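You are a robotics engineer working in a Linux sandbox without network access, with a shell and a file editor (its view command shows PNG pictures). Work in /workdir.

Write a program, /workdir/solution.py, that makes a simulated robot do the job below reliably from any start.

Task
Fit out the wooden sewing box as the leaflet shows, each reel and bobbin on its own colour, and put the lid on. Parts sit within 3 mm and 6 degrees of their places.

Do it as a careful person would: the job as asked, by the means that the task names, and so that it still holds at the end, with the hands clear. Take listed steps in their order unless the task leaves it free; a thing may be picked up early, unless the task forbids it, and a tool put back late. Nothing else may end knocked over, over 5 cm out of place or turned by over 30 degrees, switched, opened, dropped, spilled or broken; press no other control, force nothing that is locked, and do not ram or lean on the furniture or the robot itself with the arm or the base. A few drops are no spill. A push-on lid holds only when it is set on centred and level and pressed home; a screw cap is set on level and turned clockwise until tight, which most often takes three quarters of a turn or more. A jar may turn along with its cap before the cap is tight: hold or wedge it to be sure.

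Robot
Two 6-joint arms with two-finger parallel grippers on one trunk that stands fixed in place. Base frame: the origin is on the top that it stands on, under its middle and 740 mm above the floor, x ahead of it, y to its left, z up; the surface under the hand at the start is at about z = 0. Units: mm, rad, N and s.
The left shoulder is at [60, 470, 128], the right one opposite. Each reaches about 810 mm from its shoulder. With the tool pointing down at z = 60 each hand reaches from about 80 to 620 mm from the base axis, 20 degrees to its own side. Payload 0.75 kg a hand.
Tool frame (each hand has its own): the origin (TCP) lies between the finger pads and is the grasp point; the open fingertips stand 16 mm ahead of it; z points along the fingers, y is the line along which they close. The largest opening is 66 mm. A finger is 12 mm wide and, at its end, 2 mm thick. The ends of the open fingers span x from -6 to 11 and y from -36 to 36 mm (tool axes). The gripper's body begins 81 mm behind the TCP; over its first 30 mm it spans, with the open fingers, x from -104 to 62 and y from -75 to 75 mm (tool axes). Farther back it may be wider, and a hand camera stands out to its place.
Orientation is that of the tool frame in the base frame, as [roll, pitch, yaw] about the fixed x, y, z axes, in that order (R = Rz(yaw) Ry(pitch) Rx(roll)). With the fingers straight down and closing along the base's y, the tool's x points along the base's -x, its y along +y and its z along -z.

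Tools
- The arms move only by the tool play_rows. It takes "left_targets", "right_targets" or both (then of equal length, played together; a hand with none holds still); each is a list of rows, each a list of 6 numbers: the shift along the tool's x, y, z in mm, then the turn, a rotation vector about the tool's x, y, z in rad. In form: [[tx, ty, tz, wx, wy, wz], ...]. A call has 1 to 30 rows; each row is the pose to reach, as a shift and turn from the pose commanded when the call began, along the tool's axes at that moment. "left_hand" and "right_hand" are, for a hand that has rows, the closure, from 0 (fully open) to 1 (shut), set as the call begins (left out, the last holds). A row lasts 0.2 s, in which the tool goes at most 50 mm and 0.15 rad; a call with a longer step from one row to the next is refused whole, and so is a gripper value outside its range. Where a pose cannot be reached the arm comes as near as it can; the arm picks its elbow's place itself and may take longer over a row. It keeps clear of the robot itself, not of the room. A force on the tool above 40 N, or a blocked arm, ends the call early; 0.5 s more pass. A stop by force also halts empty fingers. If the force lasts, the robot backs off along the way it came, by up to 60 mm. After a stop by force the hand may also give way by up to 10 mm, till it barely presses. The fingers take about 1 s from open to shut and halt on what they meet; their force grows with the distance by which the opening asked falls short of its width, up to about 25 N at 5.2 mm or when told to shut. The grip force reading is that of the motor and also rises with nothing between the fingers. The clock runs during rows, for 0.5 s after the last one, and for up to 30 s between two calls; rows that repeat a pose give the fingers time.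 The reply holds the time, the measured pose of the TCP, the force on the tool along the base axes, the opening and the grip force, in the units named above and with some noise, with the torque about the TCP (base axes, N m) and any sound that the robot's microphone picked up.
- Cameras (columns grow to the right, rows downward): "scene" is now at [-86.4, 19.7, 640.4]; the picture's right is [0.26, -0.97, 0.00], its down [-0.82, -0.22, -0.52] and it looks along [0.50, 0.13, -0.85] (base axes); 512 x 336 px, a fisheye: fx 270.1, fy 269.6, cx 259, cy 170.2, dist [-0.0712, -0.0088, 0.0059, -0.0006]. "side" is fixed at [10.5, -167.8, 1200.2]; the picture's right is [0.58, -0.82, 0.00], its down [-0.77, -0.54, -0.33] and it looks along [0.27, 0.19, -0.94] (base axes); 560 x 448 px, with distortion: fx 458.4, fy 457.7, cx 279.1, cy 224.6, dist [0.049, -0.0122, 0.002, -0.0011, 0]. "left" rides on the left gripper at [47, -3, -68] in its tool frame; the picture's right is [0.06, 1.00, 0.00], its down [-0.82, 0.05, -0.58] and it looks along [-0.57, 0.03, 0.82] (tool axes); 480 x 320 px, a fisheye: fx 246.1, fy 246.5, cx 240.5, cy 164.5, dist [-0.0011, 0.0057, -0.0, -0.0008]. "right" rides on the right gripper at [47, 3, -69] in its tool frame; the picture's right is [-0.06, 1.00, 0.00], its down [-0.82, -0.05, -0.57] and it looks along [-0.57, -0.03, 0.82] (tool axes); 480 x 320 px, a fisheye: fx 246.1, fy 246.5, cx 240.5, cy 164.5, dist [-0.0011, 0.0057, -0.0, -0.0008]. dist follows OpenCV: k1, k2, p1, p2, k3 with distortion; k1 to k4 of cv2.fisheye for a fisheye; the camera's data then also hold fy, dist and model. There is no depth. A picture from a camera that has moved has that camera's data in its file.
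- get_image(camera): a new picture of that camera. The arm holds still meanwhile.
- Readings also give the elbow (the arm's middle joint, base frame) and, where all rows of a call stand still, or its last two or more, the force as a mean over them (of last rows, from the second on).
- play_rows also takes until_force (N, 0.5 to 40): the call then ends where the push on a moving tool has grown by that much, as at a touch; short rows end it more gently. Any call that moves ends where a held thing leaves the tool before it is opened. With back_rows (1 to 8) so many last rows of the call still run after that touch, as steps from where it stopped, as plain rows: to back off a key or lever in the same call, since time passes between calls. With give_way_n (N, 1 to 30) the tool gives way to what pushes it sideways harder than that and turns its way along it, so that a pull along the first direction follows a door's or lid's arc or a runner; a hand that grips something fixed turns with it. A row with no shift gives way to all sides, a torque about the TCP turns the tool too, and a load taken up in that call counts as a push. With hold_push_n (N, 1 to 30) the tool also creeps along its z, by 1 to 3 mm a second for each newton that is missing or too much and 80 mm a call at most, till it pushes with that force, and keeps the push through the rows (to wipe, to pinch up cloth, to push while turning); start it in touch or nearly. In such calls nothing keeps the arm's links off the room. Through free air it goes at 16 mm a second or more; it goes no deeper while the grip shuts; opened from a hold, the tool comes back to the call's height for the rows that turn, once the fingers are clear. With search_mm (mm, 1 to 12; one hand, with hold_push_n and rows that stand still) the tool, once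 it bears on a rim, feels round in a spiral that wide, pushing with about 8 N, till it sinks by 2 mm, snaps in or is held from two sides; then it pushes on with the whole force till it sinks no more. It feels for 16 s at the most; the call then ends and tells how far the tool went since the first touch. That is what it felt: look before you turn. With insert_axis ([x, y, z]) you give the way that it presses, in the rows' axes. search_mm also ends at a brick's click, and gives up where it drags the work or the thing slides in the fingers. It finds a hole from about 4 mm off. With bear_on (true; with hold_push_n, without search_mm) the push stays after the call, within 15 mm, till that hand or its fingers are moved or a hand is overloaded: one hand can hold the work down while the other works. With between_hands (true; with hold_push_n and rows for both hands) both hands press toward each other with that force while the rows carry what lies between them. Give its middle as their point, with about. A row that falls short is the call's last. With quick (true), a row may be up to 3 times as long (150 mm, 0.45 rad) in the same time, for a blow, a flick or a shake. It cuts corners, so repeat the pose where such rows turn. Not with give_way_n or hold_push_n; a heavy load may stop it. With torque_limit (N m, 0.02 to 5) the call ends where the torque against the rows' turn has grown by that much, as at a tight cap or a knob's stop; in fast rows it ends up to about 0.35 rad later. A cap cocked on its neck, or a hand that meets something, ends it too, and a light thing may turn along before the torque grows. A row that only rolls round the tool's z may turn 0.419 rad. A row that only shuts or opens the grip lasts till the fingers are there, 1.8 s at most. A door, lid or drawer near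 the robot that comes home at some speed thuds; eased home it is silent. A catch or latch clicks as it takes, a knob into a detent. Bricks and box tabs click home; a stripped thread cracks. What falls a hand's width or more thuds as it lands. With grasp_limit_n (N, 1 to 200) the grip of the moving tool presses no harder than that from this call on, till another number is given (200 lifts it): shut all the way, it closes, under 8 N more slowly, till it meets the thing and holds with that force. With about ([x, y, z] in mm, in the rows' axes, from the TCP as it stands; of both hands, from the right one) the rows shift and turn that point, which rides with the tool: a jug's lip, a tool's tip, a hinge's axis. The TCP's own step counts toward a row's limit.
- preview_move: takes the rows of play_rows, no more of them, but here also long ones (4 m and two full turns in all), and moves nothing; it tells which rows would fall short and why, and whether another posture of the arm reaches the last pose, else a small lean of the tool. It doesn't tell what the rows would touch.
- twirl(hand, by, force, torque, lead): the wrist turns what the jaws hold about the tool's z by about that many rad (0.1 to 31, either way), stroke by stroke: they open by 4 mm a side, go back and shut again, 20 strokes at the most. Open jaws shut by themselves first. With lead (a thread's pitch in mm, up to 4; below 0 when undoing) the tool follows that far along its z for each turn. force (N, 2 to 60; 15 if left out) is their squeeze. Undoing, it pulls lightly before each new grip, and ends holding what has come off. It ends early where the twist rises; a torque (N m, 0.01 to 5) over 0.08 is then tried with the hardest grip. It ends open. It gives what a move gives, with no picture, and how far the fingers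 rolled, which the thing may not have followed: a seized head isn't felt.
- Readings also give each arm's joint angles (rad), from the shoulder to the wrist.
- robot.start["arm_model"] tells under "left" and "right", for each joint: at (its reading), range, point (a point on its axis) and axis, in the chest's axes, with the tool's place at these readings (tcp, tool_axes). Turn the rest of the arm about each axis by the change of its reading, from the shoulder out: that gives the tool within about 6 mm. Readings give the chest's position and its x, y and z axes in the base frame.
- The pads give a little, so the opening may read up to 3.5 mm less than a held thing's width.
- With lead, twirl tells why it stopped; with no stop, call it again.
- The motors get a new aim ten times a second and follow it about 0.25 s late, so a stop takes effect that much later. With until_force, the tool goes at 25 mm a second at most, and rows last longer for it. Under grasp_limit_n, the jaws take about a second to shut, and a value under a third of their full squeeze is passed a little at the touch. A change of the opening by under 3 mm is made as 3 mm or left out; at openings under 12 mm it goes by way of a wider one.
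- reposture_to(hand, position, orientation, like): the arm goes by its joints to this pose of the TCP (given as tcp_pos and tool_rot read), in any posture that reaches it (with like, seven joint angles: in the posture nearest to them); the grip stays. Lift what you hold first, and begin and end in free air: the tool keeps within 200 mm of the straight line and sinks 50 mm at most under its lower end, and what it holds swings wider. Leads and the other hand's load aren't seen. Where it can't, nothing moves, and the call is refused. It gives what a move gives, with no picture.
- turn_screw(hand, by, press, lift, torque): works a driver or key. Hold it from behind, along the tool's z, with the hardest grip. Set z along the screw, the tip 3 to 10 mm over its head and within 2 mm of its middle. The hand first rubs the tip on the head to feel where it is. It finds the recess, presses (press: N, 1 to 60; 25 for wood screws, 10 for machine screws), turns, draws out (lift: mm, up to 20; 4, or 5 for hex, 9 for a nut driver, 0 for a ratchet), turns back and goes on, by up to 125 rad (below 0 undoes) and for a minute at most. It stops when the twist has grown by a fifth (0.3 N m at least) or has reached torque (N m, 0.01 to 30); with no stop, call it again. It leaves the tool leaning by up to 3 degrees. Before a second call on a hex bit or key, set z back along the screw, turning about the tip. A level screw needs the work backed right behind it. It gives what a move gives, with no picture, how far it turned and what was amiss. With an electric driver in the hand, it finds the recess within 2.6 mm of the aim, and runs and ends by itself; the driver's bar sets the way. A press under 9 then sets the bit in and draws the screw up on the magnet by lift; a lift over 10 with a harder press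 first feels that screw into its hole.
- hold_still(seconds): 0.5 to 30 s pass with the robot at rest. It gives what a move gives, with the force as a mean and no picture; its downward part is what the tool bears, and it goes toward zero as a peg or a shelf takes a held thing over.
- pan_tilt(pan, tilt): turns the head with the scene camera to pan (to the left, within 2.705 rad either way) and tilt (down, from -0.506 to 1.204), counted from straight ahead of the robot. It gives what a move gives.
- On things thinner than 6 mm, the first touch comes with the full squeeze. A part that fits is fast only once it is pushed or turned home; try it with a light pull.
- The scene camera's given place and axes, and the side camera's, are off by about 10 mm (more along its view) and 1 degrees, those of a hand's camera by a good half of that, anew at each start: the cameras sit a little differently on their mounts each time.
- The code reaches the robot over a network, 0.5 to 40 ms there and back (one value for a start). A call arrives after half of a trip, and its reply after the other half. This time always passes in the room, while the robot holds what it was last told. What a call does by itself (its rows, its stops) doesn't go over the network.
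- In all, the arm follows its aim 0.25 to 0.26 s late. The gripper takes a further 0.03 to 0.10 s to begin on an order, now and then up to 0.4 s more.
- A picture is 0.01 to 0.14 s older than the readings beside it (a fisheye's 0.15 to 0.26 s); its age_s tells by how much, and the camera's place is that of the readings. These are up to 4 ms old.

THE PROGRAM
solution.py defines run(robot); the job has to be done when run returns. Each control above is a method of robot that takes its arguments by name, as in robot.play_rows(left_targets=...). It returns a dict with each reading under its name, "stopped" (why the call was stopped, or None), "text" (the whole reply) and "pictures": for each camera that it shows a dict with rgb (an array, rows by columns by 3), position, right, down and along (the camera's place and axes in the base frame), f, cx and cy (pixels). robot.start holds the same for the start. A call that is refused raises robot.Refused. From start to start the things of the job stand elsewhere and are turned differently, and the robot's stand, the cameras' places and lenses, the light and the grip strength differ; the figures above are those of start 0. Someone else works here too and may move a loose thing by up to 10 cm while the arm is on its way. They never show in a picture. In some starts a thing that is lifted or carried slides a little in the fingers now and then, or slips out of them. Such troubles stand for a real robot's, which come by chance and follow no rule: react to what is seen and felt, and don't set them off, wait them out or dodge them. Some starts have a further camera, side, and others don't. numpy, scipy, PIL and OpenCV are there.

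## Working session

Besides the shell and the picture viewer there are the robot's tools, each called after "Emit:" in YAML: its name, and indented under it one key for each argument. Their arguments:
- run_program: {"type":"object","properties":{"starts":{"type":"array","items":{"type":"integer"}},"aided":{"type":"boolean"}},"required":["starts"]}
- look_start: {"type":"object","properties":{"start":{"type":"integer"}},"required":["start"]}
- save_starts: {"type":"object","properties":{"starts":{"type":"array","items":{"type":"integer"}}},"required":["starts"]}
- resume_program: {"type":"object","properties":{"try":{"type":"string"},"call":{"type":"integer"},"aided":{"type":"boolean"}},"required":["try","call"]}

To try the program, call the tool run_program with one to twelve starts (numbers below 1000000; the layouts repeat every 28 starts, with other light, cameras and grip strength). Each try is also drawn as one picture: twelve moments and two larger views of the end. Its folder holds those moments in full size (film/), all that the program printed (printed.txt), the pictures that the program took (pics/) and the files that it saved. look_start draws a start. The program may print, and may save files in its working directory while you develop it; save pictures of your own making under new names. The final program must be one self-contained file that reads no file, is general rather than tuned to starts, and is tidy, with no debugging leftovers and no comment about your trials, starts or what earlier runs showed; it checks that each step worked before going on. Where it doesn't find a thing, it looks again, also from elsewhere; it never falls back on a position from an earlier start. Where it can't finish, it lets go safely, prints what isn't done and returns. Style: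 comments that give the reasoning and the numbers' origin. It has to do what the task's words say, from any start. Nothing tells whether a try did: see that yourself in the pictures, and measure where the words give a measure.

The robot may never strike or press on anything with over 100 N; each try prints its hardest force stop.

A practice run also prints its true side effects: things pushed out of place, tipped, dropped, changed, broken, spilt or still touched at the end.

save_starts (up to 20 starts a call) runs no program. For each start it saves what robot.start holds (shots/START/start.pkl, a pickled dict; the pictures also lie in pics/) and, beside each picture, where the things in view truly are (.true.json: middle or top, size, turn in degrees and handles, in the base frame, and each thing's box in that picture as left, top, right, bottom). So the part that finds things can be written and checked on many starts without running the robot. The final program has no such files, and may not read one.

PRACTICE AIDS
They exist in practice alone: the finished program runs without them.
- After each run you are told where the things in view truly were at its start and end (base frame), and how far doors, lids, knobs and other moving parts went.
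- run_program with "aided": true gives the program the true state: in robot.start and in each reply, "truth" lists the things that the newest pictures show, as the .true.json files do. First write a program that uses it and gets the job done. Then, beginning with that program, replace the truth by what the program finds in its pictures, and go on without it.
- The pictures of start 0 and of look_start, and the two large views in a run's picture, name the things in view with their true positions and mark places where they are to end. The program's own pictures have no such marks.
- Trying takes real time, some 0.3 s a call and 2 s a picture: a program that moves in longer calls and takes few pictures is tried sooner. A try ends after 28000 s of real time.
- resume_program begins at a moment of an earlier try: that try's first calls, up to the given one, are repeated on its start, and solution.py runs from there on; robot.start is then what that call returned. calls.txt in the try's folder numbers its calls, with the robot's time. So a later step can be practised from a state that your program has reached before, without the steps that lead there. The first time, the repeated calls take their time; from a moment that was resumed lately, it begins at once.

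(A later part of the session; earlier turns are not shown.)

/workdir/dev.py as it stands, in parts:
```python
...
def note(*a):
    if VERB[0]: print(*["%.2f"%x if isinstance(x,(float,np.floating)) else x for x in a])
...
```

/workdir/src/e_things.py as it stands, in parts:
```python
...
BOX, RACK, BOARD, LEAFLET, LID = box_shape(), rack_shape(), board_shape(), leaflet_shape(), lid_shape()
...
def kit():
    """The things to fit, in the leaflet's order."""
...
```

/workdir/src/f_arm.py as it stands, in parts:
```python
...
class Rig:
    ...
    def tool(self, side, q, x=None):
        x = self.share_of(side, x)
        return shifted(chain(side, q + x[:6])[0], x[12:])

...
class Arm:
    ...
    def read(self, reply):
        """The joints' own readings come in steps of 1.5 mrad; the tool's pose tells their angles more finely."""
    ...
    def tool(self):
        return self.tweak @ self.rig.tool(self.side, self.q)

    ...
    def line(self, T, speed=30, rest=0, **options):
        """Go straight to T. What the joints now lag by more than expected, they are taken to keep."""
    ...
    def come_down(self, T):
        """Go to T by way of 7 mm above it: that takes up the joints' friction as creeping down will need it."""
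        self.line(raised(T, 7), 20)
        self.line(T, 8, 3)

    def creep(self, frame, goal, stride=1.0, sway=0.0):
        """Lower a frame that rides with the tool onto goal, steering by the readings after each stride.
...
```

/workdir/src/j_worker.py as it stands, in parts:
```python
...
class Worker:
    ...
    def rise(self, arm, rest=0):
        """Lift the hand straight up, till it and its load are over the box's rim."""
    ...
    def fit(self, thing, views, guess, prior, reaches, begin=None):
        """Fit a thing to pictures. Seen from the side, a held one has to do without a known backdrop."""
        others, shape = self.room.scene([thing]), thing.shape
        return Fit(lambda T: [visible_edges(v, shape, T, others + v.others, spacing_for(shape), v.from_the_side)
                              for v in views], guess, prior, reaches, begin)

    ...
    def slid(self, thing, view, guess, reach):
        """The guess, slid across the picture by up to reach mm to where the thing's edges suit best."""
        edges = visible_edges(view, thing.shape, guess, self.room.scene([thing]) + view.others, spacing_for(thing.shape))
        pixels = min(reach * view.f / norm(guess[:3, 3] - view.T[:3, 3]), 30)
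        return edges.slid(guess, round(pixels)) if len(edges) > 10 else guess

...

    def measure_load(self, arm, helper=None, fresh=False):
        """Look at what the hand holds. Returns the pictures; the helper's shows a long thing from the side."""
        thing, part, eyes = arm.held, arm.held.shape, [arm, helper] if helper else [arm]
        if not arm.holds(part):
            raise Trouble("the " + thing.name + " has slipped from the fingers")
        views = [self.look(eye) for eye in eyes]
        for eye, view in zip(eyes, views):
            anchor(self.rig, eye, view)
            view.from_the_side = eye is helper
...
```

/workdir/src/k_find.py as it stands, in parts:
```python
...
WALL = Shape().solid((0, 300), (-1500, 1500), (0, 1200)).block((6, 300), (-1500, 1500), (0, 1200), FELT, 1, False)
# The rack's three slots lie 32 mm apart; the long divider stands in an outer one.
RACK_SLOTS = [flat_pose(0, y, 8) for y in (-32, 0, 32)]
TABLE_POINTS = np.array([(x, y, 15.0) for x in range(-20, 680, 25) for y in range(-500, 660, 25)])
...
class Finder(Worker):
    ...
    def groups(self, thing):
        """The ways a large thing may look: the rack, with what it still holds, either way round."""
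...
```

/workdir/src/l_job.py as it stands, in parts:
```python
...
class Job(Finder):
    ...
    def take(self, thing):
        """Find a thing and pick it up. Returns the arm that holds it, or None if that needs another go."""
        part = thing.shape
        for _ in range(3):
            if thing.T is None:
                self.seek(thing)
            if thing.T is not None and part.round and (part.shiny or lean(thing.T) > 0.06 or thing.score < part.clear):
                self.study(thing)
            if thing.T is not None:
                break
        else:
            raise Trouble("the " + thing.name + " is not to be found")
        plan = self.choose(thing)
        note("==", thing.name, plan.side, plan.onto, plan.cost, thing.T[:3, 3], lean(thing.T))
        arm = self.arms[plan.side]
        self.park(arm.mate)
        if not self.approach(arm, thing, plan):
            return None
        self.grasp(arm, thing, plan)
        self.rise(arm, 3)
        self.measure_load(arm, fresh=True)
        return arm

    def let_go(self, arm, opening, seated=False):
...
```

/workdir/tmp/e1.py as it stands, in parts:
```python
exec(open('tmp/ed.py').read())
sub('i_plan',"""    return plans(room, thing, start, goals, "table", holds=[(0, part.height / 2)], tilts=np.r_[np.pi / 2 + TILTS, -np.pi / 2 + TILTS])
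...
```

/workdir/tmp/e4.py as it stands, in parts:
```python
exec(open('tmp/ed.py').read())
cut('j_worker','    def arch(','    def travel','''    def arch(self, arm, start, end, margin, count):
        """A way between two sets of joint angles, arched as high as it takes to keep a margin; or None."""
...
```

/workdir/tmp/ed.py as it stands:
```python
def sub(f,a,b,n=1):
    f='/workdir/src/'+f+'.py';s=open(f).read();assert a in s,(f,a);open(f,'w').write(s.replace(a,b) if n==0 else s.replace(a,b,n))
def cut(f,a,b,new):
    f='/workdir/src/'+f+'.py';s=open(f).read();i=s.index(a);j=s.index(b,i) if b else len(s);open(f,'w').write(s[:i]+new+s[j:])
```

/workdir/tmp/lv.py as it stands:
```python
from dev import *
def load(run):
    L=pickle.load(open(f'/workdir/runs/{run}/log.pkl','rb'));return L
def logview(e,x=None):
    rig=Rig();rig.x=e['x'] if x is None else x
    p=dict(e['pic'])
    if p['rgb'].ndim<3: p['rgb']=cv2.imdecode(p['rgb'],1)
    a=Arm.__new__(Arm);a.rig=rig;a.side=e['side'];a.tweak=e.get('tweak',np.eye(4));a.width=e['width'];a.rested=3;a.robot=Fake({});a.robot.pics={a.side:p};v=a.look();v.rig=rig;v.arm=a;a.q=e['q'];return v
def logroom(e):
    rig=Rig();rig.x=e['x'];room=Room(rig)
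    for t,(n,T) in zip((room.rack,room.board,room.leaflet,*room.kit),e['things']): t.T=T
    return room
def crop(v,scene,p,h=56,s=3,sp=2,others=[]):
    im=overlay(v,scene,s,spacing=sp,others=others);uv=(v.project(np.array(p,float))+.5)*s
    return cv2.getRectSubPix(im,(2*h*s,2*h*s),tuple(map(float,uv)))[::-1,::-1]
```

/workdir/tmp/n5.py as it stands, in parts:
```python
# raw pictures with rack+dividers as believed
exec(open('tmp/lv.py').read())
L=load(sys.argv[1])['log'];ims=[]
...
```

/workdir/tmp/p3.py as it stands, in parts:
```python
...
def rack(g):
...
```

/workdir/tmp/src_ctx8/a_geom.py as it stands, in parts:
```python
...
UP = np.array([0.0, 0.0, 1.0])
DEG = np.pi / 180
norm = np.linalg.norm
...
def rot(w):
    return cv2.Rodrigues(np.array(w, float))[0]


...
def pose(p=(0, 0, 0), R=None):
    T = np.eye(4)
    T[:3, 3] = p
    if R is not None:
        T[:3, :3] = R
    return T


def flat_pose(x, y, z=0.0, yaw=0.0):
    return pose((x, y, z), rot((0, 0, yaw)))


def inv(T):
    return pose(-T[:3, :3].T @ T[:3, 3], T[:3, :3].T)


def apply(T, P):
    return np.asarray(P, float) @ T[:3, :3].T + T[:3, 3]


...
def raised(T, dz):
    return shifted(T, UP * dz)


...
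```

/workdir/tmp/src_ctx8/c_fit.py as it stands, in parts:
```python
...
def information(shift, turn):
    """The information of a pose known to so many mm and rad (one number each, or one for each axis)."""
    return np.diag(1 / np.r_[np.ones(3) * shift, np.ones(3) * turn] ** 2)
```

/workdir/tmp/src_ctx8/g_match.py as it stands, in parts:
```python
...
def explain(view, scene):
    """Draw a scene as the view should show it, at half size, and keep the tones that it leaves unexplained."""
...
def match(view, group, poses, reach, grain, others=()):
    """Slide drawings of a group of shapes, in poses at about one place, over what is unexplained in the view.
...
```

View /workdir/tmp/o.png

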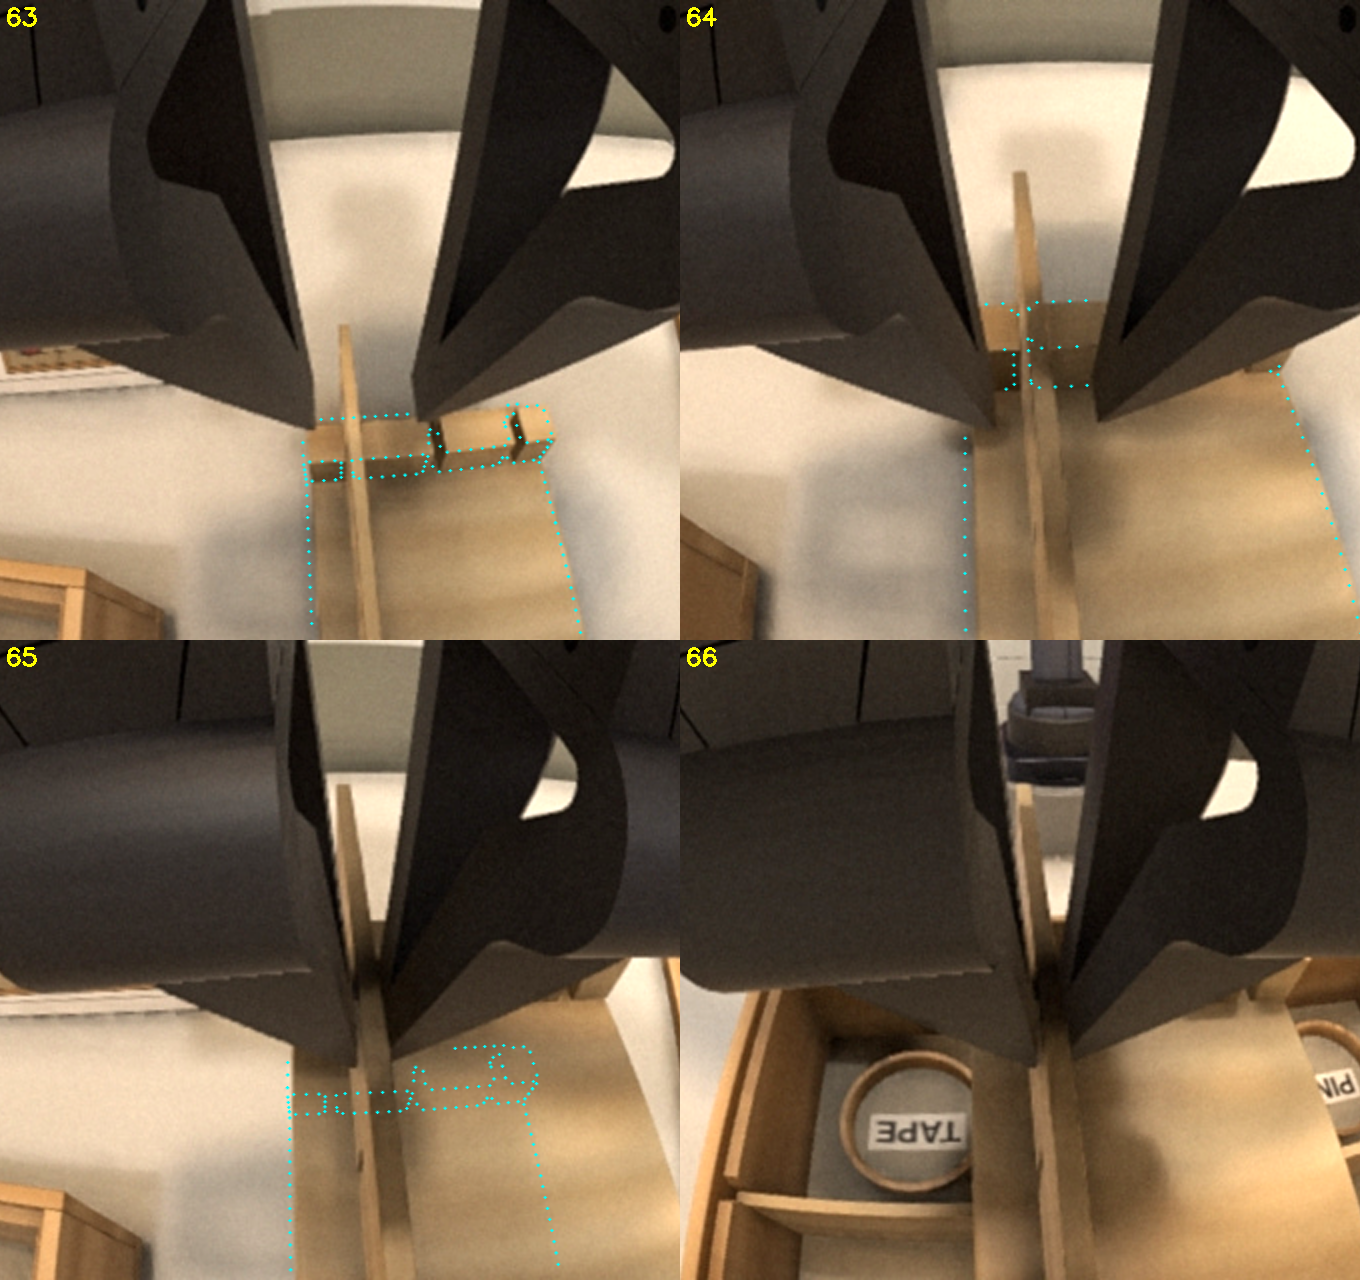

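```bash
cd /workdir; cat > tmp/r1.py <<'EOF'
exec(open('tmp/lv.py').read())
for run in sorted(glob.glob('runs/029_*')):
    L=load(run[5:])['log'];out=[]
    for i,e in enumerate(L):
        if e['held'] and 'divider' in e['held'] and not L[i-1]['held'] and L[i-1]['side']==e['side']:
            p=L[i-1];room=logroom(e);v=logview(e)
            for t,s in zip(room.kit,e['seated']): t.seated=s
            T=e['tweak']@v.rig.tool(e['side'],e['q']);th=[t for t in room.kit[:3] if not t.seated][0]
            T0=th.T.copy();pT=logroom(p).kit[room.kit.index(th)].T
            if pT is None or norm((inv(room.rack.T)@pT)[:3,3])>60: continue
            rel=inv(room.rack.T)@T0
            W=Worker.__new__(Worker);W.room=room;v.others=[]
            rest=W.fit(room.rack,[v],room.rack.T,information((3,3,1),(.005,.005,.03)),(6,4,2))
            ride=max((W.fit(room.rack,[v],T0@pose(-UP*dz)@inv(pT)@room.rack.T,information(3,.04),(6,4,2)) for dz in (0,7)),key=lambda f:f.share)
            out.append('roll %4.1f rest %3d %.2f ride %3d %.2f'%(rel[1,2]*57.3,rest.count,rest.share,ride.count,ride.share))
    print(run[-2:],' | '.join(out))
EOF
./py tmp/r1.py; grep -h "^ *[0-9]* load" runs/029*/notes.txt | awk '{ if ($5-$4>0.2 && $5>0.55) print }' | head -30
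```

```text
59 roll -0.2 rest  81 0.65 ride 141 0.09 | roll -0.4 rest  76 0.93 ride  84 0.07 | roll  0.1 rest 100 0.53 ride  81 0.11
60 roll -0.3 rest  91 0.68 ride 164 0.10 | roll -0.2 rest 163 0.87 ride 161 0.12 | roll -0.2 rest 163 0.82 ride  92 0.21
61 roll -0.1 rest  83 0.64 ride 128 0.06 | roll -0.3 rest 142 0.85 ride 156 0.04 | roll  2.7 rest 124 0.21 ride  38 0.16
62 roll  0.2 rest  94 0.68 ride 146 0.04 | roll -0.4 rest  88 0.94 ride 116 0.02 | roll  0.5 rest 140 0.84 ride  90 0.14
66 roll -0.8 rest  90 0.62 ride 142 0.09 | roll  0.3 rest  96 0.72 ride  62 0.06 | roll -0.3 rest 126 0.65 ride  35 0.23
71 roll  2.2 rest  71 0.66 ride 151 0.04 | roll -0.3 rest 119 0.92 ride 162 0.10 | roll  0.8 rest 112 0.96 ride 109 0.13
73 roll -0.2 rest  50 0.68 ride 112 0.17 | roll -0.2 rest 109 0.94 ride  93 0.11 | roll -0.4 rest 137 0.94 ride 114 0.30
74 roll  0.4 rest  96 0.82 ride 143 0.06 | roll  0.3 rest 107 0.90 ride 142 0.09 | roll  0.6 rest 118 0.89 ride 134 0.12
75 roll -0.4 rest  90 0.63 ride 152 0.07 | roll  0.2 rest 169 0.83 ride 151 0.07 | roll -0.4 rest 148 0.78 ride 120 0.04
76 roll -0.1 rest  93 0.72 ride 160 0.11 | roll -0.0 rest 126 0.75 ride  49 0.00 | roll -0.1 rest 145 0.77 ride  69 0.03
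78 roll -0.2 rest  53 0.49 ride 120 0.16 | roll  0.2 rest  71 0.89 ride  80 0.06 | roll -0.2 rest  87 0.68 ride  80 0.17
79 roll -0.7 rest  88 0.81 ride 151 0.13 | roll -0.2 rest 137 0.83 ride 153 0.08 | roll  0.3 rest 125 0.77 ride  69 0.06
 89 load 205 0.54 0.80 [-2.4  0.1  0.7 -0.  -2.2 -0. ] w 26.70
 99 load 155 0.61 0.94 [-4.4 -0.1 -0.9  0.1 -5.7  0. ] w 26.80
107 load 98 0.61 0.84 [ 3.   0.  -2.4  0.4  1.4  0. ] w 26.80
 49 load 55 0.36 0.70 [ 1.   1.   2.4 -1.2  1.  -0.2] w 3.00
139 load 46 0.48 0.68 [ 1.2 -0.3 -2.2 -0.5 -1.3 -0. ] w 19.50
134 load 69 0.35 0.56 [ 2.1 -0.1 -2.7 -0.1  0.2  0. ] w 19.30
 78 load 49 0.39 0.72 [-2.   0.7 -2.6  0.2  3.8  0.4] w 2.90
151 load 184 0.48 0.71 [ 0.7 -0.2 -3.2  0.6  1.1 -0.1] w 27.10
 46 load 59 0.59 0.93 [-0.2  0.1 -2.   0.8  0.2 -0.2] w 2.90
 63 load 63 0.25 0.69 [ 1.3 -0.1  1.3  0.3  2.7  0.1] w 2.90
103 load 245 0.22 0.60 [ 4.3  0.3  0.7 -0.5  5.4  0. ] w 26.80
109 load 45 0.44 0.71 [ 0.9  0.   2.4 -0.1  1.7  0. ] w 19.50
 55 load 76 0.29 0.60 [ 0.4 -0.  -3.8  1.5 -4.   0.3] w 2.70
 73 load 205 0.56 0.81 [-1.9 -0.3  0.6  0.3 -1.9  0. ] w 27.00
190 load 324 0.31 0.90 [-2.9  0.2 -0.1  0.3 -6.3  0.8] w 27.00
 55 load 37 0.38 0.62 [1.4 0.  2.6 0.2 7.8 0. ] w 2.90
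107 load 201 0.59 0.80 [-2.  -0.1  2.   0.1 -2.3  0. ] w 26.80
167 load 132 0.43 0.68 [ 0.  -0.1 -1.2  0.1  4.6  0.2] w 16.50
222 load 262 0.21 0.83 [ 1.1  0.1  5.3  1.1 -1.2  2.4] w 27.00
 72 load 34 0.35 0.58 [-0.2  0.  -2.5 -0.   5.  -0.2] w 2.90
156 load 177 0.25 0.63 [-0.   0.   4.3 -0.2 -1.3  0. ] w 47.00
 24 load 46 0.43 0.64 [-1.7 -0.8 -5.1  2.2  3.3  0.2] w 3.00
 79 load 252 0.31 0.68 [ 1.9 -0.2  3.4  0.2  1.2 -0. ] w 26.70
158 load 96 0.47 0.72 [ 6.2 -0.1 -2.4 -0.5 12.8  0. ] w 16.50
176 load 149 0.40 0.66 [-2.8  0.1  2.2 -0.3 -0.9  0. ] w 45.90
```

```bash
cd /workdir; cat src/g_match.py src/c_fit.py
```

```text
# ----------------------------------------------------------------------------------------------
# Searching a picture for a shape
# ----------------------------------------------------------------------------------------------
def level_grid(centre, half, grain):
    """Points of a level square round centre, grain mm apart: half of them to each side."""
    x, y = np.mgrid[-half:half + 1, -half:half + 1] * float(grain)
    return np.stack([x, y, 0 * x], -1) + centre


def extent(group):
    """The middle and the level radius of a group [(shape, pose), ...], and the height of its top."""
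    corners = np.array([(i, j, k) for i in (-1, 1) for j in (-1, 1) for k in (-1, 1)])
    P = np.vstack([apply(T, s[:3] + corners * (s[3:6] + s[6] * np.array([1, 1, 0])))
                   for shape, T in group for s in np.array(shape.solids)])
    middle = (P.min(0) + P.max(0)) / 2
    return middle, norm((P - middle)[:, :2], axis=1).max(), P[:, 2].max()


def explain(view, scene):
    """Draw a scene as the view should show it, at half size, and keep the tones that it leaves unexplained."""
    uv = np.stack(np.mgrid[0.5:view.h:2, 0.5:view.w:2][::-1], -1)
    shown = view.sees(uv, 0)
    colour, view.behind = np.tile(np.float32(TABLE), (*shown.shape, 1)), np.full(shown.shape, -2)
    _, colour[shown], view.behind[shown] = cast(scene, view.T[:3, 3], view.rays(uv[shown]) @ view.T[:3, :3].T)
    view.drawn = tone(cv2.resize(cv2.GaussianBlur(colour, (0, 0), 0.5), (view.w, view.h))).astype(np.float32)
    rest = tone(view.smooth).astype(np.float32) - view.drawn
    # The bare table, where there is some within reach, tells the brightness and the colour cast.
    P = view.on_level(uv, 0)
    bare = (view.behind == -1) & (P[..., 0] > 0) & (P[..., 0] < 680) & (np.abs(P[..., 1] - 30) < 520)
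    view.rest = (rest - np.median(rest[::2, ::2][bare if bare.sum() > 500 else shown], axis=0)) * view.free[..., None]
    view.behind = view.behind.repeat(2, 0).repeat(2, 1)


def match(view, group, poses, reach, grain, others=()):
    """Slide drawings of a group of shapes, in poses at about one place, over what is unexplained in the view.

    Both are laid on a level through the group's middle, where a shift of the thing is one of its picture.
    Returns the best correlation and pose within reach mm for each, the best first."""
    scenes = [[(shape, T @ place) for shape, place in group] for T in poses]
    eye, found, play = view.T[:3, 3], [], int(reach / grain)
    middle, radius, top = extent(sum(scenes, []))
    slant = norm((middle - eye)[:2]) / max(eye[2] - top, 30)
    half = int((radius + min(slant * (top - middle[2]), radius)) / grain) + 3
    size, rays = (2 * half + 1,) * 2, unit(level_grid(middle, half, grain).reshape(-1, 3) - eye)
    far, backdrop, _ = cast(others, eye, rays)
    uv = view.project(level_grid(middle, half + play, grain))
    seen = view.sample(uv, view.rest) * view.sees(uv)[..., None].astype(np.float32)
    layers = [np.ascontiguousarray(a) for a in (*seen.transpose(2, 0, 1), (seen ** 2).sum(2))]
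    for T, scene in zip(poses, scenes):
        near, colour, which = cast(scene, eye, rays)
        own = ((which >= 0) & (near < far)).reshape(size)
        if own.sum() < 20:
            continue
        drawn = (tone(colour) - tone(backdrop)).reshape(*size, 3) * own[..., None]
        drawn = cv2.GaussianBlur(drawn.astype(np.float32), (0, 0), 0.7)
        # The thing and a seam of three points round it count; what lies farther off may be anything.
        mask = cv2.dilate(own.astype(np.float32), cv2.getStructuringElement(cv2.MORPH_ELLIPSE, (7, 7)))
        drawn = (drawn - drawn[mask > 0].mean(0)) * mask[..., None]
        sums = [cv2.matchTemplate(a, mask, cv2.TM_CCORR) for a in layers]
        spread, own_spread = sums[3] - (sums[0] ** 2 + sums[1] ** 2 + sums[2] ** 2) / mask.sum(), (drawn ** 2).sum()
        # A picture with less than 0.7 of the drawing's contrast is not made up for.
        score = cv2.matchTemplate(seen, drawn, cv2.TM_CCORR) / np.sqrt(own_spread * np.maximum(spread, own_spread / 2))
        i, j = np.unravel_index(score.argmax(), score.shape)
        found.append((score[i, j], shifted(T, np.array([i - play, j - play, 0]) * grain)))
    return sorted(found, key=lambda f: -f[0])


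def sharp_edges(view):
    """For each pixel, how clearly a sharp edge passes (0 to 1), as a complex number with twice its angle.

    Doubling makes dark-to-light and light-to-dark alike; what counts as clear is set by the picture's grain."""
    if view.sharp is None:
        light = np.log(view.smooth.sum(2) + 36)
        light = cv2.GaussianBlur(light, (0, 0), 0.7) - cv2.GaussianBlur(light, (0, 0), 2.2)
        slope = cv2.Sobel(light, -1, 1, 0) + 1j * cv2.Sobel(light, -1, 0, 1)
        view.sharp = slope ** 2 / (np.abs(slope) ** 2 + (2 * np.median(np.abs(slope[view.free]))) ** 2) * view.free
    return view.sharp


def match_outline(view, shape, poses, reach, others=()):
    """As match, for a shiny thing: its shades change with the light, so only its outline counts."""
    found = []
    for T in poses:
        edges, middle = visible_edges(view, shape, T, others, 1.5), apply(T, (0, 0, shape.height / 2))
        if len(edges) < 20:
            continue
        uv, _, across = edges.where(T)
        play = int(reach * view.f / norm(middle - view.T[:3, 3]))
        slides = np.mgrid[-play:play + 1, -play:play + 1].reshape(2, -1).T
        col, row = (np.round(uv).astype(int) + slides[:, None]).T
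        score = ((across @ (1, -1j)) ** 2 @ sharp_edges(view)[row.clip(0, view.h - 1), col.clip(0, view.w - 1)]).real
        place = view.on_level(view.project(middle) + slides[score.argmax()], middle[2])
        found.append((score.max() / len(uv), shifted(T, place - middle)))
    return sorted(found, key=lambda f: -f[0])


def grown(mask, pixels):
    return cv2.dilate(mask.astype(np.uint8), cv2.getStructuringElement(cv2.MORPH_ELLIPSE, (2 * pixels + 1,) * 2)) > 0


def peaks(strength, apart, least):
    """The rows and columns of a picture's peaks, the highest first."""
    rows, cols = np.nonzero((strength == cv2.dilate(strength, np.ones((int(apart) | 1,) * 2))) & (strength > least))
    order = np.argsort(-strength[rows, cols])
    return rows[order], cols[order]


def blobs(view, usable, part):
    """Pixels of an explained view round which a part's colour suits better than the drawing's, the clearest first."""
    # Brightness counts for little, as shadows change it too; at half size that is quick and exact enough.
    rest, drawn = view.rest[::2, ::2] * np.float32((0.6, 1, 1)), view.drawn[::2, ::2]
    expected = np.float32((tone(np.array(part.colour) * 0.85) - drawn) * (0.6, 1, 1))
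    along = (rest * expected).sum(2)
    likeness = np.clip(2 * along / ((expected ** 2).sum(2) + 0.01), 0, 1)
    likeness *= np.clip((along / (norm(rest, axis=2) * norm(expected, axis=2) + 1e-6) - 0.7) / 0.25, 0, 1)
    size = part.width * view.f / max(view.T[2, 3], 100) / 8
    near, wide = (cv2.GaussianBlur(likeness * (usable & view.free)[::2, ::2], (0, 0), s) for s in (size, 3 * size))
    rows, cols = peaks(near - wide, 5 * size, 0.08)
    return 2.0 * np.c_[cols, rows]


def glints(view, usable):
    """Pixels of an explained view round which lie sharp edges that the drawing lacks, the clearest first."""
    drawn = grown(norm(cv2.morphologyEx(view.drawn, cv2.MORPH_GRADIENT, np.ones((3, 3))), axis=2) > 0.06, 2)
    # The robot's own parts are black, under a third as bright as the table.
    black = grown(~grown(view.rest[..., 0] + view.drawn[..., 0] > tone(np.array(TABLE) / 3)[0], 5), 10)
    weight = (usable & ~drawn & ~black & ~grown(~view.free, 3)).astype(np.float32)
    size, sharp = np.clip(1500 / view.T[2, 3], 4, 10), sharp_edges(view) * weight
    # A thing's outline runs all ways; what runs one way only is a long edge or the wood's grain.
    all_ways, real, imaginary = (cv2.GaussianBlur(np.float32(a), (0, 0), size) for a in (np.abs(sharp) ** 3, sharp.real, sharp.imag))
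    rows, cols = peaks(all_ways - 0.5 * np.hypot(real, imaginary), 4 * size, 0.05)
    return np.c_[cols, rows].astype(float)


def turned_about(T, turns):
    return [step(T, np.r_[0, 0, 0, 0, 0, turn]) for turn in turns]


def find_wall(view, axis, scene):
    """Where the bright table ends at a dark wall, ahead (axis 0) or to the left (axis 1); or None."""
    across, along = np.arange(480.0, 900, 3), np.arange(-500.0 if axis == 0 else 0, 700, 10)
    P = np.zeros((len(along), len(across), 3))
    P[..., axis], P[..., 1 - axis] = across, along[:, None]
    uv = view.project(P)
    light, shown = np.log(view.sample(uv).sum(2) + 30), view.sees(uv)
    shown &= (cast(scene, view.T[:3, 3], unit(P.reshape(-1, 3) - view.T[:3, 3]))[2] < 0).reshape(shown.shape)
    both = shown[:, :-6] & shown[:, 6:]
    fall = (np.clip(light[:, :-6] - light[:, 6:], -0.4, 0.4) * both).sum(0) / np.maximum(both.sum(0), 20)
    fall = np.convolve(fall, np.ones(5) / 5, "same")
    return across[fall.argmax() + 3] if fall.max() > 0.15 else None


# ----------------------------------------------------------------------------------------------
# Fitting a shape's edges to a picture
# ----------------------------------------------------------------------------------------------
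# Brightness and two colour differences of log RGB. Shadows change only the first, so it counts less.
OPPONENT = np.array([[0.2, 0.2, 0.2], [0.9, -0.9, 0.0], [0.45, 0.45, -0.9]]).T


def tone(rgb):
    return np.log(np.asarray(rgb, np.float32) + 12) @ OPPONENT


class Edges:
    """Points P with tangents D on a thing's edges, and the change of tone expected across each.

    Across those marked either_way the change may also go the other way; where none is given, any clear
    change will do. That goes for all edges of a shiny thing, which mirrors what is round it."""

    def __init__(self, view, P, D, change, either_way=False, shiny=False):
        self.view, self.P, self.D, self.change, self.shiny = view, P, D, change, shiny
        self.either_way, self.vague = np.zeros(len(P), bool) | either_way, ~change.any(1)

    def __len__(self):
        return len(self.P)

    def where(self, T):
        uv = self.view.project(apply(T, self.P))
        along = unit(self.view.project(apply(T, self.P + 0.1 * self.D)) - uv)
        return uv, along, along[:, ::-1] * (1, -1)

    def profiles(self, T, reach):
        """Every half pixel across each edge: how fast the picture changes, and how well that suits."""
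        uv, along, across = self.where(T)
        s = np.arange(-reach - 1.0, reach + 1.1, 0.5)
        line = uv[:, None] + across[:, None] * s[None, :, None]
        rgb = sum(self.view.sample(line + k * along[:, None]) for k in (-1.0, 0.0, 1.0)) / 3
        slope = rgb[:, 2:] - rgb[:, :-2]
        change = (slope / (rgb[:, 1:-1] + 12)) @ OPPONENT
        likeness = (unit(change) * unit(self.change)[:, None]).sum(2)
        likeness[self.either_way] = np.abs(likeness[self.either_way])
        # The edge lies where the plain values change fastest; the logarithm's peak is off to the dark side.
        strength = norm((slope / (rgb.mean(1, keepdims=True) + 12)) @ OPPONENT, axis=2)
        clear = np.minimum(1, norm(change, axis=2) / (0.1 * norm(self.change, axis=1) + 1e-6)[:, None])
        good = np.clip((likeness - 0.3) / 0.5, 0, 1) * clear
        good[self.vague] = np.clip(norm(change[self.vague], axis=2) / 0.04 - 0.4, 0, 1)
        if self.shiny:
            # Less the slope of its surroundings (2.5 px), a soft shadow leaves nothing.
            change = np.float32(change[..., 0])
            strength = np.abs(change - cv2.GaussianBlur(change, (0, 1), 5, sigmaY=0.01)) * 2
            good = np.clip(strength / 0.015 - 0.4, 0, 1)
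        return s[1:-1], strength, good * self.view.sees(line[:, 1:-1])

    def measure(self, T, reach):
        """For each edge the normal of the plane through the camera in which it is seen, and a weight."""
        s, strength, good = self.profiles(T, reach)
        inner = strength[:, 1:-1]
        peak = (inner >= strength[:, :-2]) & (inner > strength[:, 2:])
        score = peak * good[:, 1:-1] * np.sqrt(inner) * np.exp(-0.5 * (s[1:-1] / reach) ** 2)
        k, i, found = score.argmax(1) + 1, np.arange(len(self)), score.max(1) > 0
        a, b, c = strength[i, k - 1], strength[i, k], strength[i, k + 1]
        offset = s[k] + 0.25 * (a - c) / np.minimum(a - 2 * b + c, -1e-9) * found
        uv, along, across = self.where(T)
        uv = uv + across * offset[:, None]
        plane = unit(np.cross(self.view.rays(uv), self.view.rays(uv + along)))
        return plane @ self.view.T[:3, :3].T, found * good[i, k] ** 2

    def misfit(self, T, plane):
        """The edges' distances from their planes in pixels, and how a step of T changes them."""
        P = apply(T, self.P)
        ray = P - self.view.T[:3, 3]
        plane = plane * (self.view.f / norm(ray, axis=1))[:, None]
        return (plane * ray).sum(1), np.c_[plane, np.cross(P - T[:3, 3], plane)]

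    def suits(self, T, reach, moves):
        """How well the edges suit the picture after each of many moves of their pixels (moves x edges x 2)."""
        s, strength, good = self.profiles(T, reach)
        good = cv2.GaussianBlur((good * np.minimum(strength / 0.1, 1)).astype(np.float32), (0, 1), 2.5, sigmaY=0.01)
        k = np.round((np.einsum("mei,ei->me", moves, self.where(T)[2]) - s[0]) * 2).astype(int)
        return good[np.arange(len(self)), np.clip(k, 0, len(s) - 1)].mean(1)

    def slid(self, T, reach, turns=(0.0,)):
        """T after the slide and turn across the picture, within reach pixels, that suits the edges best."""
        uv, grid = self.where(T)[0], np.arange(-reach, reach + 0.1, 1.5, np.float32)
        slides, best = np.stack(np.meshgrid(grid, grid), -1).reshape(-1, 1, 2), (-1, None)
        for turn in turns:
            moves = slides + np.float32(turn * (uv - uv.mean(0))[:, ::-1] * (1, -1))
            score = self.suits(T, 1.5 * reach, moves)
            best = max(best, (score.max(), moves[score.argmax()]), key=lambda b: b[0])
        R = Rotation.align_vectors(self.view.rays(uv + best[1]), self.view.rays(uv))[0].as_matrix()
        return self.view.T @ pose(R=R) @ inv(self.view.T) @ T


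def visible_edges(view, shape, T, others=(), spacing=2.5, whole=False):
    """The edges of a shape at T that the view should show clearly, with the others in the way.

    With whole, all of its outline counts, whatever lies behind it."""
    eye, to_camera = view.T[:3, 3], inv(view.T) @ T
    P, D = shape.edges(apply(inv(T), eye), spacing)
    Q = apply(to_camera, P)
    uv = view.pixels(Q)
    along = view.pixels(apply(to_camera, P + 0.1 * D)) - uv
    # An edge seen nearly end on (under 0.2 of its full size) has no clear direction.
    keep = view.sees(uv, 3) & (norm(along, axis=1) > 0.02 * view.f / norm(Q, axis=1))
    P, D, Q, uv, across = P[keep], D[keep], Q[keep], uv[keep], unit(along[keep])[:, ::-1] * (1, -1)
    scene = [(shape, T), *others]
    keep = cast(scene, eye, unit(Q) @ view.T[:3, :3].T)[0] > norm(Q, axis=1) - 0.7
    P, D, uv, across = P[keep], D[keep], uv[keep], across[keep]
    sides = np.vstack([uv + k * across for k in (-1.6, -0.4, 0.4, 1.6)])
    _, colour, which = cast(scene, eye, view.rays(sides) @ view.T[:3, :3].T)
    colour, own = tone(colour).reshape(4, -1, 3), which.reshape(4, -1)[1:3] == 0
    change, outline = colour[2] - colour[1], own[0] != own[1]
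    # Another edge within 1.6 px would pull this one aside; a change under 0.1 is lost in the grain.
    crowding = norm(colour[0] - colour[1], axis=1) + norm(colour[3] - colour[2], axis=1)
    keep = own.any(0) & (norm(change, axis=1) > 0.1) & (crowding < 0.6 * norm(change, axis=1))
    if whole or shape.shiny:
        keep, change[outline] = keep | outline, 0
    keep &= view.sees(uv + 3 * across) & view.sees(uv - 3 * across)
    return Edges(view, P[keep], D[keep], change[keep], outline[keep] & shape.dull, shape.shiny)


class Fit:
    """The pose T at which a thing's edges suit the pictures best.

    edges_at(T) lists the Edges in each picture, prior is the information (6 x 6) that the first
    guess carries, and each reach is one round that seeks the edges within so many pixels.
    The result holds the pictures' own information, the number of edges and the share that was met."""

    def __init__(self, edges_at, guess, prior, reaches=(6, 3, 2), begin=None):
        self.T, self.info, self.count, self.share = guess if begin is None else begin, np.zeros((6, 6)), 0, 0.0
        for reach in reaches:
            seen = [(e, *e.measure(self.T, reach)) for e in edges_at(self.T) if len(e)]
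            if not seen:
                self.info, self.count, self.share = np.zeros((6, 6)), 0, 0.0
                return
            good = np.concatenate([w for _, _, w in seen])
            for _ in range(5):
                r, J = (np.concatenate(a) for a in zip(*(e.misfit(self.T, plane) for e, plane, _ in seen)))
                # Cauchy weights. Neighbours share their errors, so each edge counts as good to 1 px only.
                w = good / (1 + (4 * r / reach) ** 2)
                self.info = J.T * w @ J
                pull = J.T @ (w * r) + prior @ gap(self.T, guess)
                self.T = step(self.T, -np.linalg.solve(self.info + prior, pull))
            self.count, self.share = len(r), np.mean((good > 0.3) & (np.abs(r) < 1))


def information(shift, turn):
    """The information of a pose known to so many mm and rad (one number each, or one for each axis)."""
    return np.diag(1 / np.r_[np.ones(3) * shift, np.ones(3) * turn] ** 2)
```

```bash
cd /workdir; cat > tmp/r2.py <<'EOF'
exec(open('tmp/lv.py').read())
for run in sorted(glob.glob('runs/029_*')):
    L=load(run[5:])['log'];out=[]
    for i,e in enumerate(L):
        if e['held'] and 'divider' in e['held'] and not L[i-1]['held'] and L[i-1]['side']==e['side']:
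            p=L[i-1];room=logroom(e);v=logview(e)
            for t,s in zip(room.kit,e['seated']): t.seated=s
            th=[t for t in room.kit[:3] if not t.seated][0]
            T0=th.T.copy();pT=logroom(p).kit[room.kit.index(th)].T
            if pT is None or norm((inv(room.rack.T)@pT)[:3,3])>60: continue
            inside=[t for t in room.kit[:3] if not t.seated and t is not th]
            scene=room.scene([room.rack,*inside]);explain(v,scene)
            g=[(RACK,np.eye(4))]+[(t.shape,inv(room.rack.T)@t.T) for t in inside]
            up=T0[2,3]-pT[2,3]
            a,b=[max([0]+[s for s,_ in match(v,g,[raised(room.rack.T,dz)],20,3,scene)]) for dz in (0,up)]
            out.append('rest %.2f ride %.2f'%(a,b))
    print(run[-2:],' | '.join(out))
EOF
./py tmp/r2.py
```

```text
59 rest 0.36 ride 0.24 | rest 0.43 ride 0.15 | rest 0.30 ride 0.18
60 rest 0.35 ride 0.26 | rest 0.75 ride 0.10 | rest 0.51 ride 0.23
61 rest 0.31 ride 0.19 | rest 0.65 ride 0.13 | rest 0.38 ride 0.30
62 rest 0.32 ride 0.19 | rest 0.40 ride 0.19 | rest 0.52 ride 0.23
66 rest 0.27 ride 0.21 | rest 0.47 ride 0.16 | rest 0.50 ride 0.23
71 rest 0.32 ride 0.20 | rest 0.63 ride 0.12 | rest 0.52 ride 0.15
73 rest 0.34 ride 0.08 | rest 0.56 ride 0.20 | rest 0.59 ride 0.18
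74 rest 0.39 ride 0.24 | rest 0.46 ride 0.16 | rest 0.36 ride 0.20
75 rest 0.36 ride 0.23 | rest 0.71 ride 0.14 | rest 0.51 ride 0.20
76 rest 0.39 ride 0.26 | rest 0.54 ride 0.20 | rest 0.47 ride 0.22
78 rest 0.31 ride 0.17 | rest 0.36 ride 0.15 | rest 0.36 ride 0.21
79 rest 0.44 ride 0.21 | rest 0.68 ride 0.15 | rest 0.44 ride 0.14
```

```bash
cd /workdir; cat > tmp/e2.py <<'EOF'
exec(open('tmp/ed.py').read())
sub('k_find',"""# The rack's three slots lie 32 mm apart; the long divider stands in an outer one.
RACK_SLOTS = [flat_pose(0, y, 8) for y in (-32, 0, 32)]""","""# The rack's three slots lie 32 mm apart; the long divider stands in an outer one. The middle one is
# emptied last: alone in an outer slot, a divider is easily wedged by the rack's own weight.
RACK_SLOTS = [flat_pose(0, y, 8) for y in (-32, 32, 0)]""")
sub('l_job',"""        self.rise(arm, 3)
        self.measure_load(arm, fresh=True)
        return arm
""","""        self.lift(arm)
        return arm

    def lift(self, arm):
        \"\"\"Lift what the hand has just taken. If the rack comes along with a divider, put it back and try again.

        Leant outward by over the slot's play of 2.5 degrees, a divider jams; leant inward, it sheds the rack.\"\"\"
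        rack, start, foot = self.room.rack, arm.tool, arm.held.T[:3, 3]
        racked = arm.held in dict(self.groups(rack)[0]) if rack.T is not None else False
        for inward in (2 * DEG, 4 * DEG, 6 * DEG):
            if racked:
                turn = rack.T[:3, 0] * inward * round(apply(inv(rack.T), foot)[1] / 32)
                arm.line(pose(foot, rot(turn)) @ pose(-foot) @ start, 8)
            self.rise(arm, 3)
            view = self.measure_load(arm, fresh=True)[0]
            if not racked or inward > 5 * DEG or self.stands(rack, view):
                return
            arm.come_down(raised(start, 20))
            arm.creep(np.eye(4), start, 2)
""")
sub('j_worker',"""    def measure_load(self""","""    def stands(self, thing, view):
        \"\"\"Whether a view shows a large thing within some 8 mm of its place on the table.\"\"\"
        prior = information((4, 4, 1), (0.005, 0.005, 0.04))
        fits = [self.fit(thing, [view], thing.T, prior, (6, 4, 2), T) for T in (thing.T, self.slid(thing, view, thing.T, 8))]
        note("stands", [(fit.count, round(fit.share, 2)) for fit in fits])
        return any(fit.count < 30 or fit.share > 0.38 for fit in fits)

    def measure_load(self""")
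EOF
python tmp/e2.py; sed -i 's/out.append(.roll.*$/VERB[0]=run.endswith("61");out.append(str(W.stands(room.rack,v)))/' tmp/r1.py; ./py tmp/r1.py
for s in 62 66; do echo "--- $s"; grep -B7 -A7 "TROUBLE" runs/029_start$s/notes.txt | cut -c1-130| head -42; done
```

```text
59 True | True | True
60 True | True | True
stands [(83, np.float64(0.64)), (83, np.float64(0.64))]
stands [(142, np.float64(0.85)), (142, np.float64(0.85))]
stands [(123, np.float64(0.21)), (125, np.float64(0.2))]
61 True | True | False
62 True | True | True
66 True | True | True
71 True | True | True
73 True | True | True
74 True | True | True
75 True | True | True
76 True | True | True
78 True | True | True
79 True | True | True
--- 62
145 attempts 1
146 sits red bobbin 62 0.61 0.68 1.29
146 preview refused 22.44
146 preview refused 22.92
146 == tape measure left table 23.05 [189.9 528.6   0.5] 0.01
147 check pincushion 0.84 0.90
147 refit tape measure 191 1.00 [-2.1  1.6  1.6]
147 TROUBLE the arm was held back
147 == tape measure left table 23.88 [187.8 530.2   2.1] 0.01
147 refused the hand would come too near to the robot
147 preview refused 24.13
147 preview refused 24.95
147 preview refused 25.32
147 == tape measure left table 25.62 [187.8 530.2   2.1] 0.01
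147 refused the hand would come too near to the robot
147 TROUBLE no hand can get at the tape measure
148 check needle case 0.74 0.87
148 study tape measure [0.9] 0.00 [189.  529.5   1.8]
148 preview refused 22.44
148 preview refused 22.91
148 preview refused 23.07
148 preview refused 23.50
148 == tape measure left table 23.91 [189.  529.5   1.8] 0.00
--- 66
145 grasp [-0.1  1.4 -0.3] 19.30
146 load 60 0.60 0.69 [-1.2 -0.1  0.7  0.1 -0.5 -0. ] w 19.30
146 spin 6.41 [5.8]
147 load 55 0.56 0.72 [ 0.  -0.   0.1 -0.  -0.   0. ] w 19.30
147 arrive [(503, (0.89))]
148 load 49 0.45 0.65 [  0.2  -0.1  -3.8  -0.1 -24.7  -0. ] w 19.30
148 off [ 1.1 -1.2 21.8] [24.5  0.   0.1] [  7.1 -15.2   1.1]
148 TROUBLE the pose is out of reach
149 load 58 0.62 0.62 [ 0.1  0.   0.1 -0.   0.1 -0. ] w 19.30
149 spin inf [14.4]
150 load 39 0.56 0.60 [0.1 0.  0.  0.  0.  0. ] w 19.30
150 arrive [(632, (0.88))]
151 load 39 0.54 0.58 [ 0.  0.  0. -0.  0. -0.] w 19.30
151 off [ 0.3 -0.7 21.2] [ 0.2 -0.1 -0.1] [-2.5  3.3  1.1]
151 off [-0.4  2.2  9.9] [ 0.9  0.1 -0. ] [ 0.8 -3.1  5.3]
--
212 sits thimble 92 0.99 4.68 1.03
213 sits thimble 92 0.92 7.12 0.81
214 sits thimble 90 0.83 5.09 0.42
215 sits thimble 96 0.99 3.79 0.97
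215 == pincushion left seat 17.65 [124.3 221.5   3.3] 0.01
216 refit pincushion 189 0.80 [-1.3 -1.4 -2. ]
217 refit pincushion 194 0.00 [0. 0. 0.]
217 TROUBLE the pincushion has been moved
218 found pincushion 0.95 [196. 286.  17.] 0.01
218 sweep left 49.94 0.89
218 == pincushion left seat 20.48 [196.4 286.5   0.2] 0.01
219 refit pincushion 204 0.82 [-0.8 -0.1  2.1]
220 refit pincushion 180 0.63 [-0.4 -0.2 -0.9]
220 grasp [-0.1  0.3  0.7] 45.80
221 load 132 0.62 0.62 [-0.1 -0.8  0.2  0.7 -0.6  0. ] w 45.80
```

```bash
cd /workdir; sed -n '/^148 == tape/,/== needle/p' runs/029_start62/notes.txt | cut -c1-130 | head -24; echo; sed -n '/== thimble/,$p' runs/029_start66/notes.txt | grep -v "large\|check" | cut -c1-130 | head -24;  grep "sits thimble" runs/029_start66/notes.txt; echo;  sed -n '/== yellow reel/,/== green reel/p' runs/029_start60/notes.txt | grep -v "large\|check" | cut -c1-110 | head -32; grep -h attempts runs/029*/notes.txt | awk '{print $3}' | sort -n | uniq -c
```

```text
148 == tape measure left table 23.91 [189.  529.5   1.8] 0.00
149 refit tape measure 191 0.95 [-1.2  0.9  0.2]
150 refit tape measure 191 0.98 [ 0.3 -0.1 -0.9]
150 grasp [-1.6  0.1 -0.1] 47.20
151 load 161 0.84 0.84 [-1.1  0.  -0.1 -0.1  0.1 -0. ] w 47.20
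151 spin 0.10 [0.1]
152 load 161 0.94 0.94 [ 0. -0.  0.  0. -0.  0.] w 47.20
153 check tape measure 0.85 0.70
153 check pincushion 0.86 0.90
153 == tape measure left seat 15.27 [418.9 480.7   0.6] 0.00
154 refit tape measure 238 0.84 [ 0.  -0.2  0.4]
155 refit tape measure 220 0.79 [ 0.1 -0.4 -0.8]
155 grasp [-0.3  0.4 -0.6] 47.50
156 load 182 0.88 0.88 [-0.5 -0.1  0.6  0.2 -0.1 -0. ] w 47.50
156 spin 16.08 [16.1 23.3 24.2 29.7 31.1 29.3]
157 load 177 0.71 0.71 [ 0.1 -0.1 -0.2  0.  -0.1 -0. ] w 47.50
157 arrive [(338, (0.7))]
158 load 177 0.62 0.62 [-0.1 -0.1 -0.2  0.1 -0.  -0. ] w 47.50
158 off [-0.1  0.1 14.6] [0.3 0.2 0. ] [ 2.1 -2.4  3. ]
158 off [ 1.1 -0.3  2.2] [-0.2  0.   0. ] [  3.5 -10.5   6.3]
158 attempts 1
159 sits tape measure 182 0.68 1.55 0.72
159 preview refused 1.89
159 preview refused 2.32

203 == thimble left seat 15.08 [251.5 267.6   0.1] 0.02
204 refit thimble 51 0.84 [-1.4 -0.9  1.6]
205 refit thimble 77 0.70 [0.1 1.  5.4]
205 grasp [ 0.3 -1.7 -1.4] 17.20
206 load 44 0.95 0.95 [ 0.1 -0.2 -0.6  0.3  0.6 -0. ] w 17.20
206 spin 1.12 [1.1]
207 load 43 0.95 0.95 [ 0.2  0.1 -0.2  0.1  0.  -0. ] w 17.20
207 arrive [(507, (0.78))]
208 load 43 0.95 0.95 [ 0.2  0.1 -0.2  0.1  0.  -0. ] w 17.20
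208 off [ 0.7 -0.3 24.3] [-0.1 -0.1  0.2] [ 1.2 -0.8  2.7]
208 off [ 0.1 -0.4  9.4] [-0.1  0.1 -0. ] [ 0.1 -1.   2.4]
208 attempts 1
209 sits thimble 91 0.90 2.49 2.74
210 sits thimble 90 1.00 6.18 0.33
211 sits thimble 92 0.80 0.32 4.81
212 sits thimble 92 0.99 4.68 1.03
213 sits thimble 92 0.92 7.12 0.81
214 sits thimble 90 0.83 5.09 0.42
215 sits thimble 96 0.99 3.79 0.97
215 == pincushion left seat 17.65 [124.3 221.5   3.3] 0.01
216 refit pincushion 189 0.80 [-1.3 -1.4 -2. ]
217 refit pincushion 194 0.00 [0. 0. 0.]
217 TROUBLE the pincushion has been moved
218 found pincushion 0.95 [196. 286.  17.] 0.01
209 sits thimble 91 0.90 2.49 2.74
210 sits thimble 90 1.00 6.18 0.33
211 sits thimble 92 0.80 0.32 4.81
212 sits thimble 92 0.99 4.68 1.03
213 sits thimble 92 0.92 7.12 0.81
214 sits thimble 90 0.83 5.09 0.42
215 sits thimble 96 0.99 3.79 0.97
230 sits thimble 92 0.87 2.84 3.07
230 sits thimble 93 0.76 4.81 2.59
231 sits thimble 90 0.99 6.13 0.64
232 sits thimble 92 0.93 2.90 3.70
233 sits thimble 92 1.00 4.77 0.77
234 sits thimble 90 0.79 6.59 1.93
235 sits thimble 91 0.85 5.76 1.05
236 sits thimble 96 0.92 3.93 0.88

 93 == yellow reel left seat 3.17 [287.9 578.6  -0. ] 0.04
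 94 found thimble 0.83 [480. 411.  11.] 0.01
 94 refit yellow reel 164 0.88 [ 0.2 -0.  -0.1]
 95 refit yellow reel 226 0.87 [0.2 0.7 0.2]
 95 grasp [-1.  -0.2 -0.1] 26.80
 96 load 179 0.85 0.85 [-0.2 -0.1 -0.3 -0.1 -0.  -0. ] w 26.80
 96 spin 0.43 [0.4]
 97 load 168 0.74 0.74 [ 0.4 -0.  -0.2  0.   0.4  0. ] w 26.80
 97 arrive [(1014, (0.9))]
 98 load 161 0.68 0.68 [ 0.3 -0.  -0.2  0.1  0.3  0. ] w 26.80
 98 off [ 2.4  1.3 41.5] [ 0.  -0.3 -0.1] [ 4.4 -7.6  1. ]
 98 off [-0.6 -0.2 32.8] [ 0.4 -0.4 -0. ] [-1.4  1.7  0.5]
 99 load 155 0.61 0.94 [-4.4 -0.1 -0.9  0.1 -5.7  0. ] w 26.80
 99 off [ 4.2  0.4 40.1] [ 0.2 -6.  -0.1] [-1.9  1.4  0.6]
 99 off [ 1.   0.8 34. ] [ 0.3 -0.6 -0. ] [-2.7  3.4 12.7]
100 load 107 0.90 0.90 [-0. -0. -0.  0. -0.  0.] w 26.80
100 off [ 0.6  0.2 42.1] [ 0.1 -0.4 -0.1] [ 2.9 -5.9 -2. ]
100 off [ 1.4  1.6 33.9] [ 0.5 -0.9  0. ] [ 0.2 -1.2  2.3]
101 load 108 0.87 0.87 [-0.  -0.  -0.1  0.  -0.   0. ] w 26.80
101 off [ 0.3  0.4 40.7] [-0.1 -0.1  0.1] [ 0.9 -1.5  2.9]
101 off [ 0.2  1.9 33.4] [0.6 0.  0.1] [ 2.3 -3.2 16.7]
102 load 97 0.85 0.85 [ 0.2  0.1 -0.2  0.1 -0.1  0. ] w 26.80
102 off [ 0.8  1.  42.2] [ 0.2 -0.3 -0.2] [ 2.1 -2.2 -1.9]
102 off [-0.2  0.9 35.2] [ 0.4 -0.6  0.2] [-5.   6.4 -0.3]
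103 load 97 0.86 0.86 [ 0.2  0.1 -0.2  0.1 -0.1  0. ] w 26.80
103 off [ 1.1  0.1 41.8] [-0.3  0.1  0.1] [ 0.  -2.   2.8]
103 off [-0.4  0.9 31.6] [ 0.4 -0.4  0.3] [ 0.4 -0.7 15.1]
103 TROUBLE the yellow reel would not go in
104 load 103 0.68 0.68 [ 0.3  0.  -0.5  0.  -0.1  0. ] w 26.80
104 spin 0.48 [0.5]
105 load 104 0.68 0.68 [ 0.3  0.  -0.5  0.  -0.1  0. ] w 26.80
105 arrive [(1065, (0.9))]
    143 1
     27 2
      4 3
      3 4
      1 5
```

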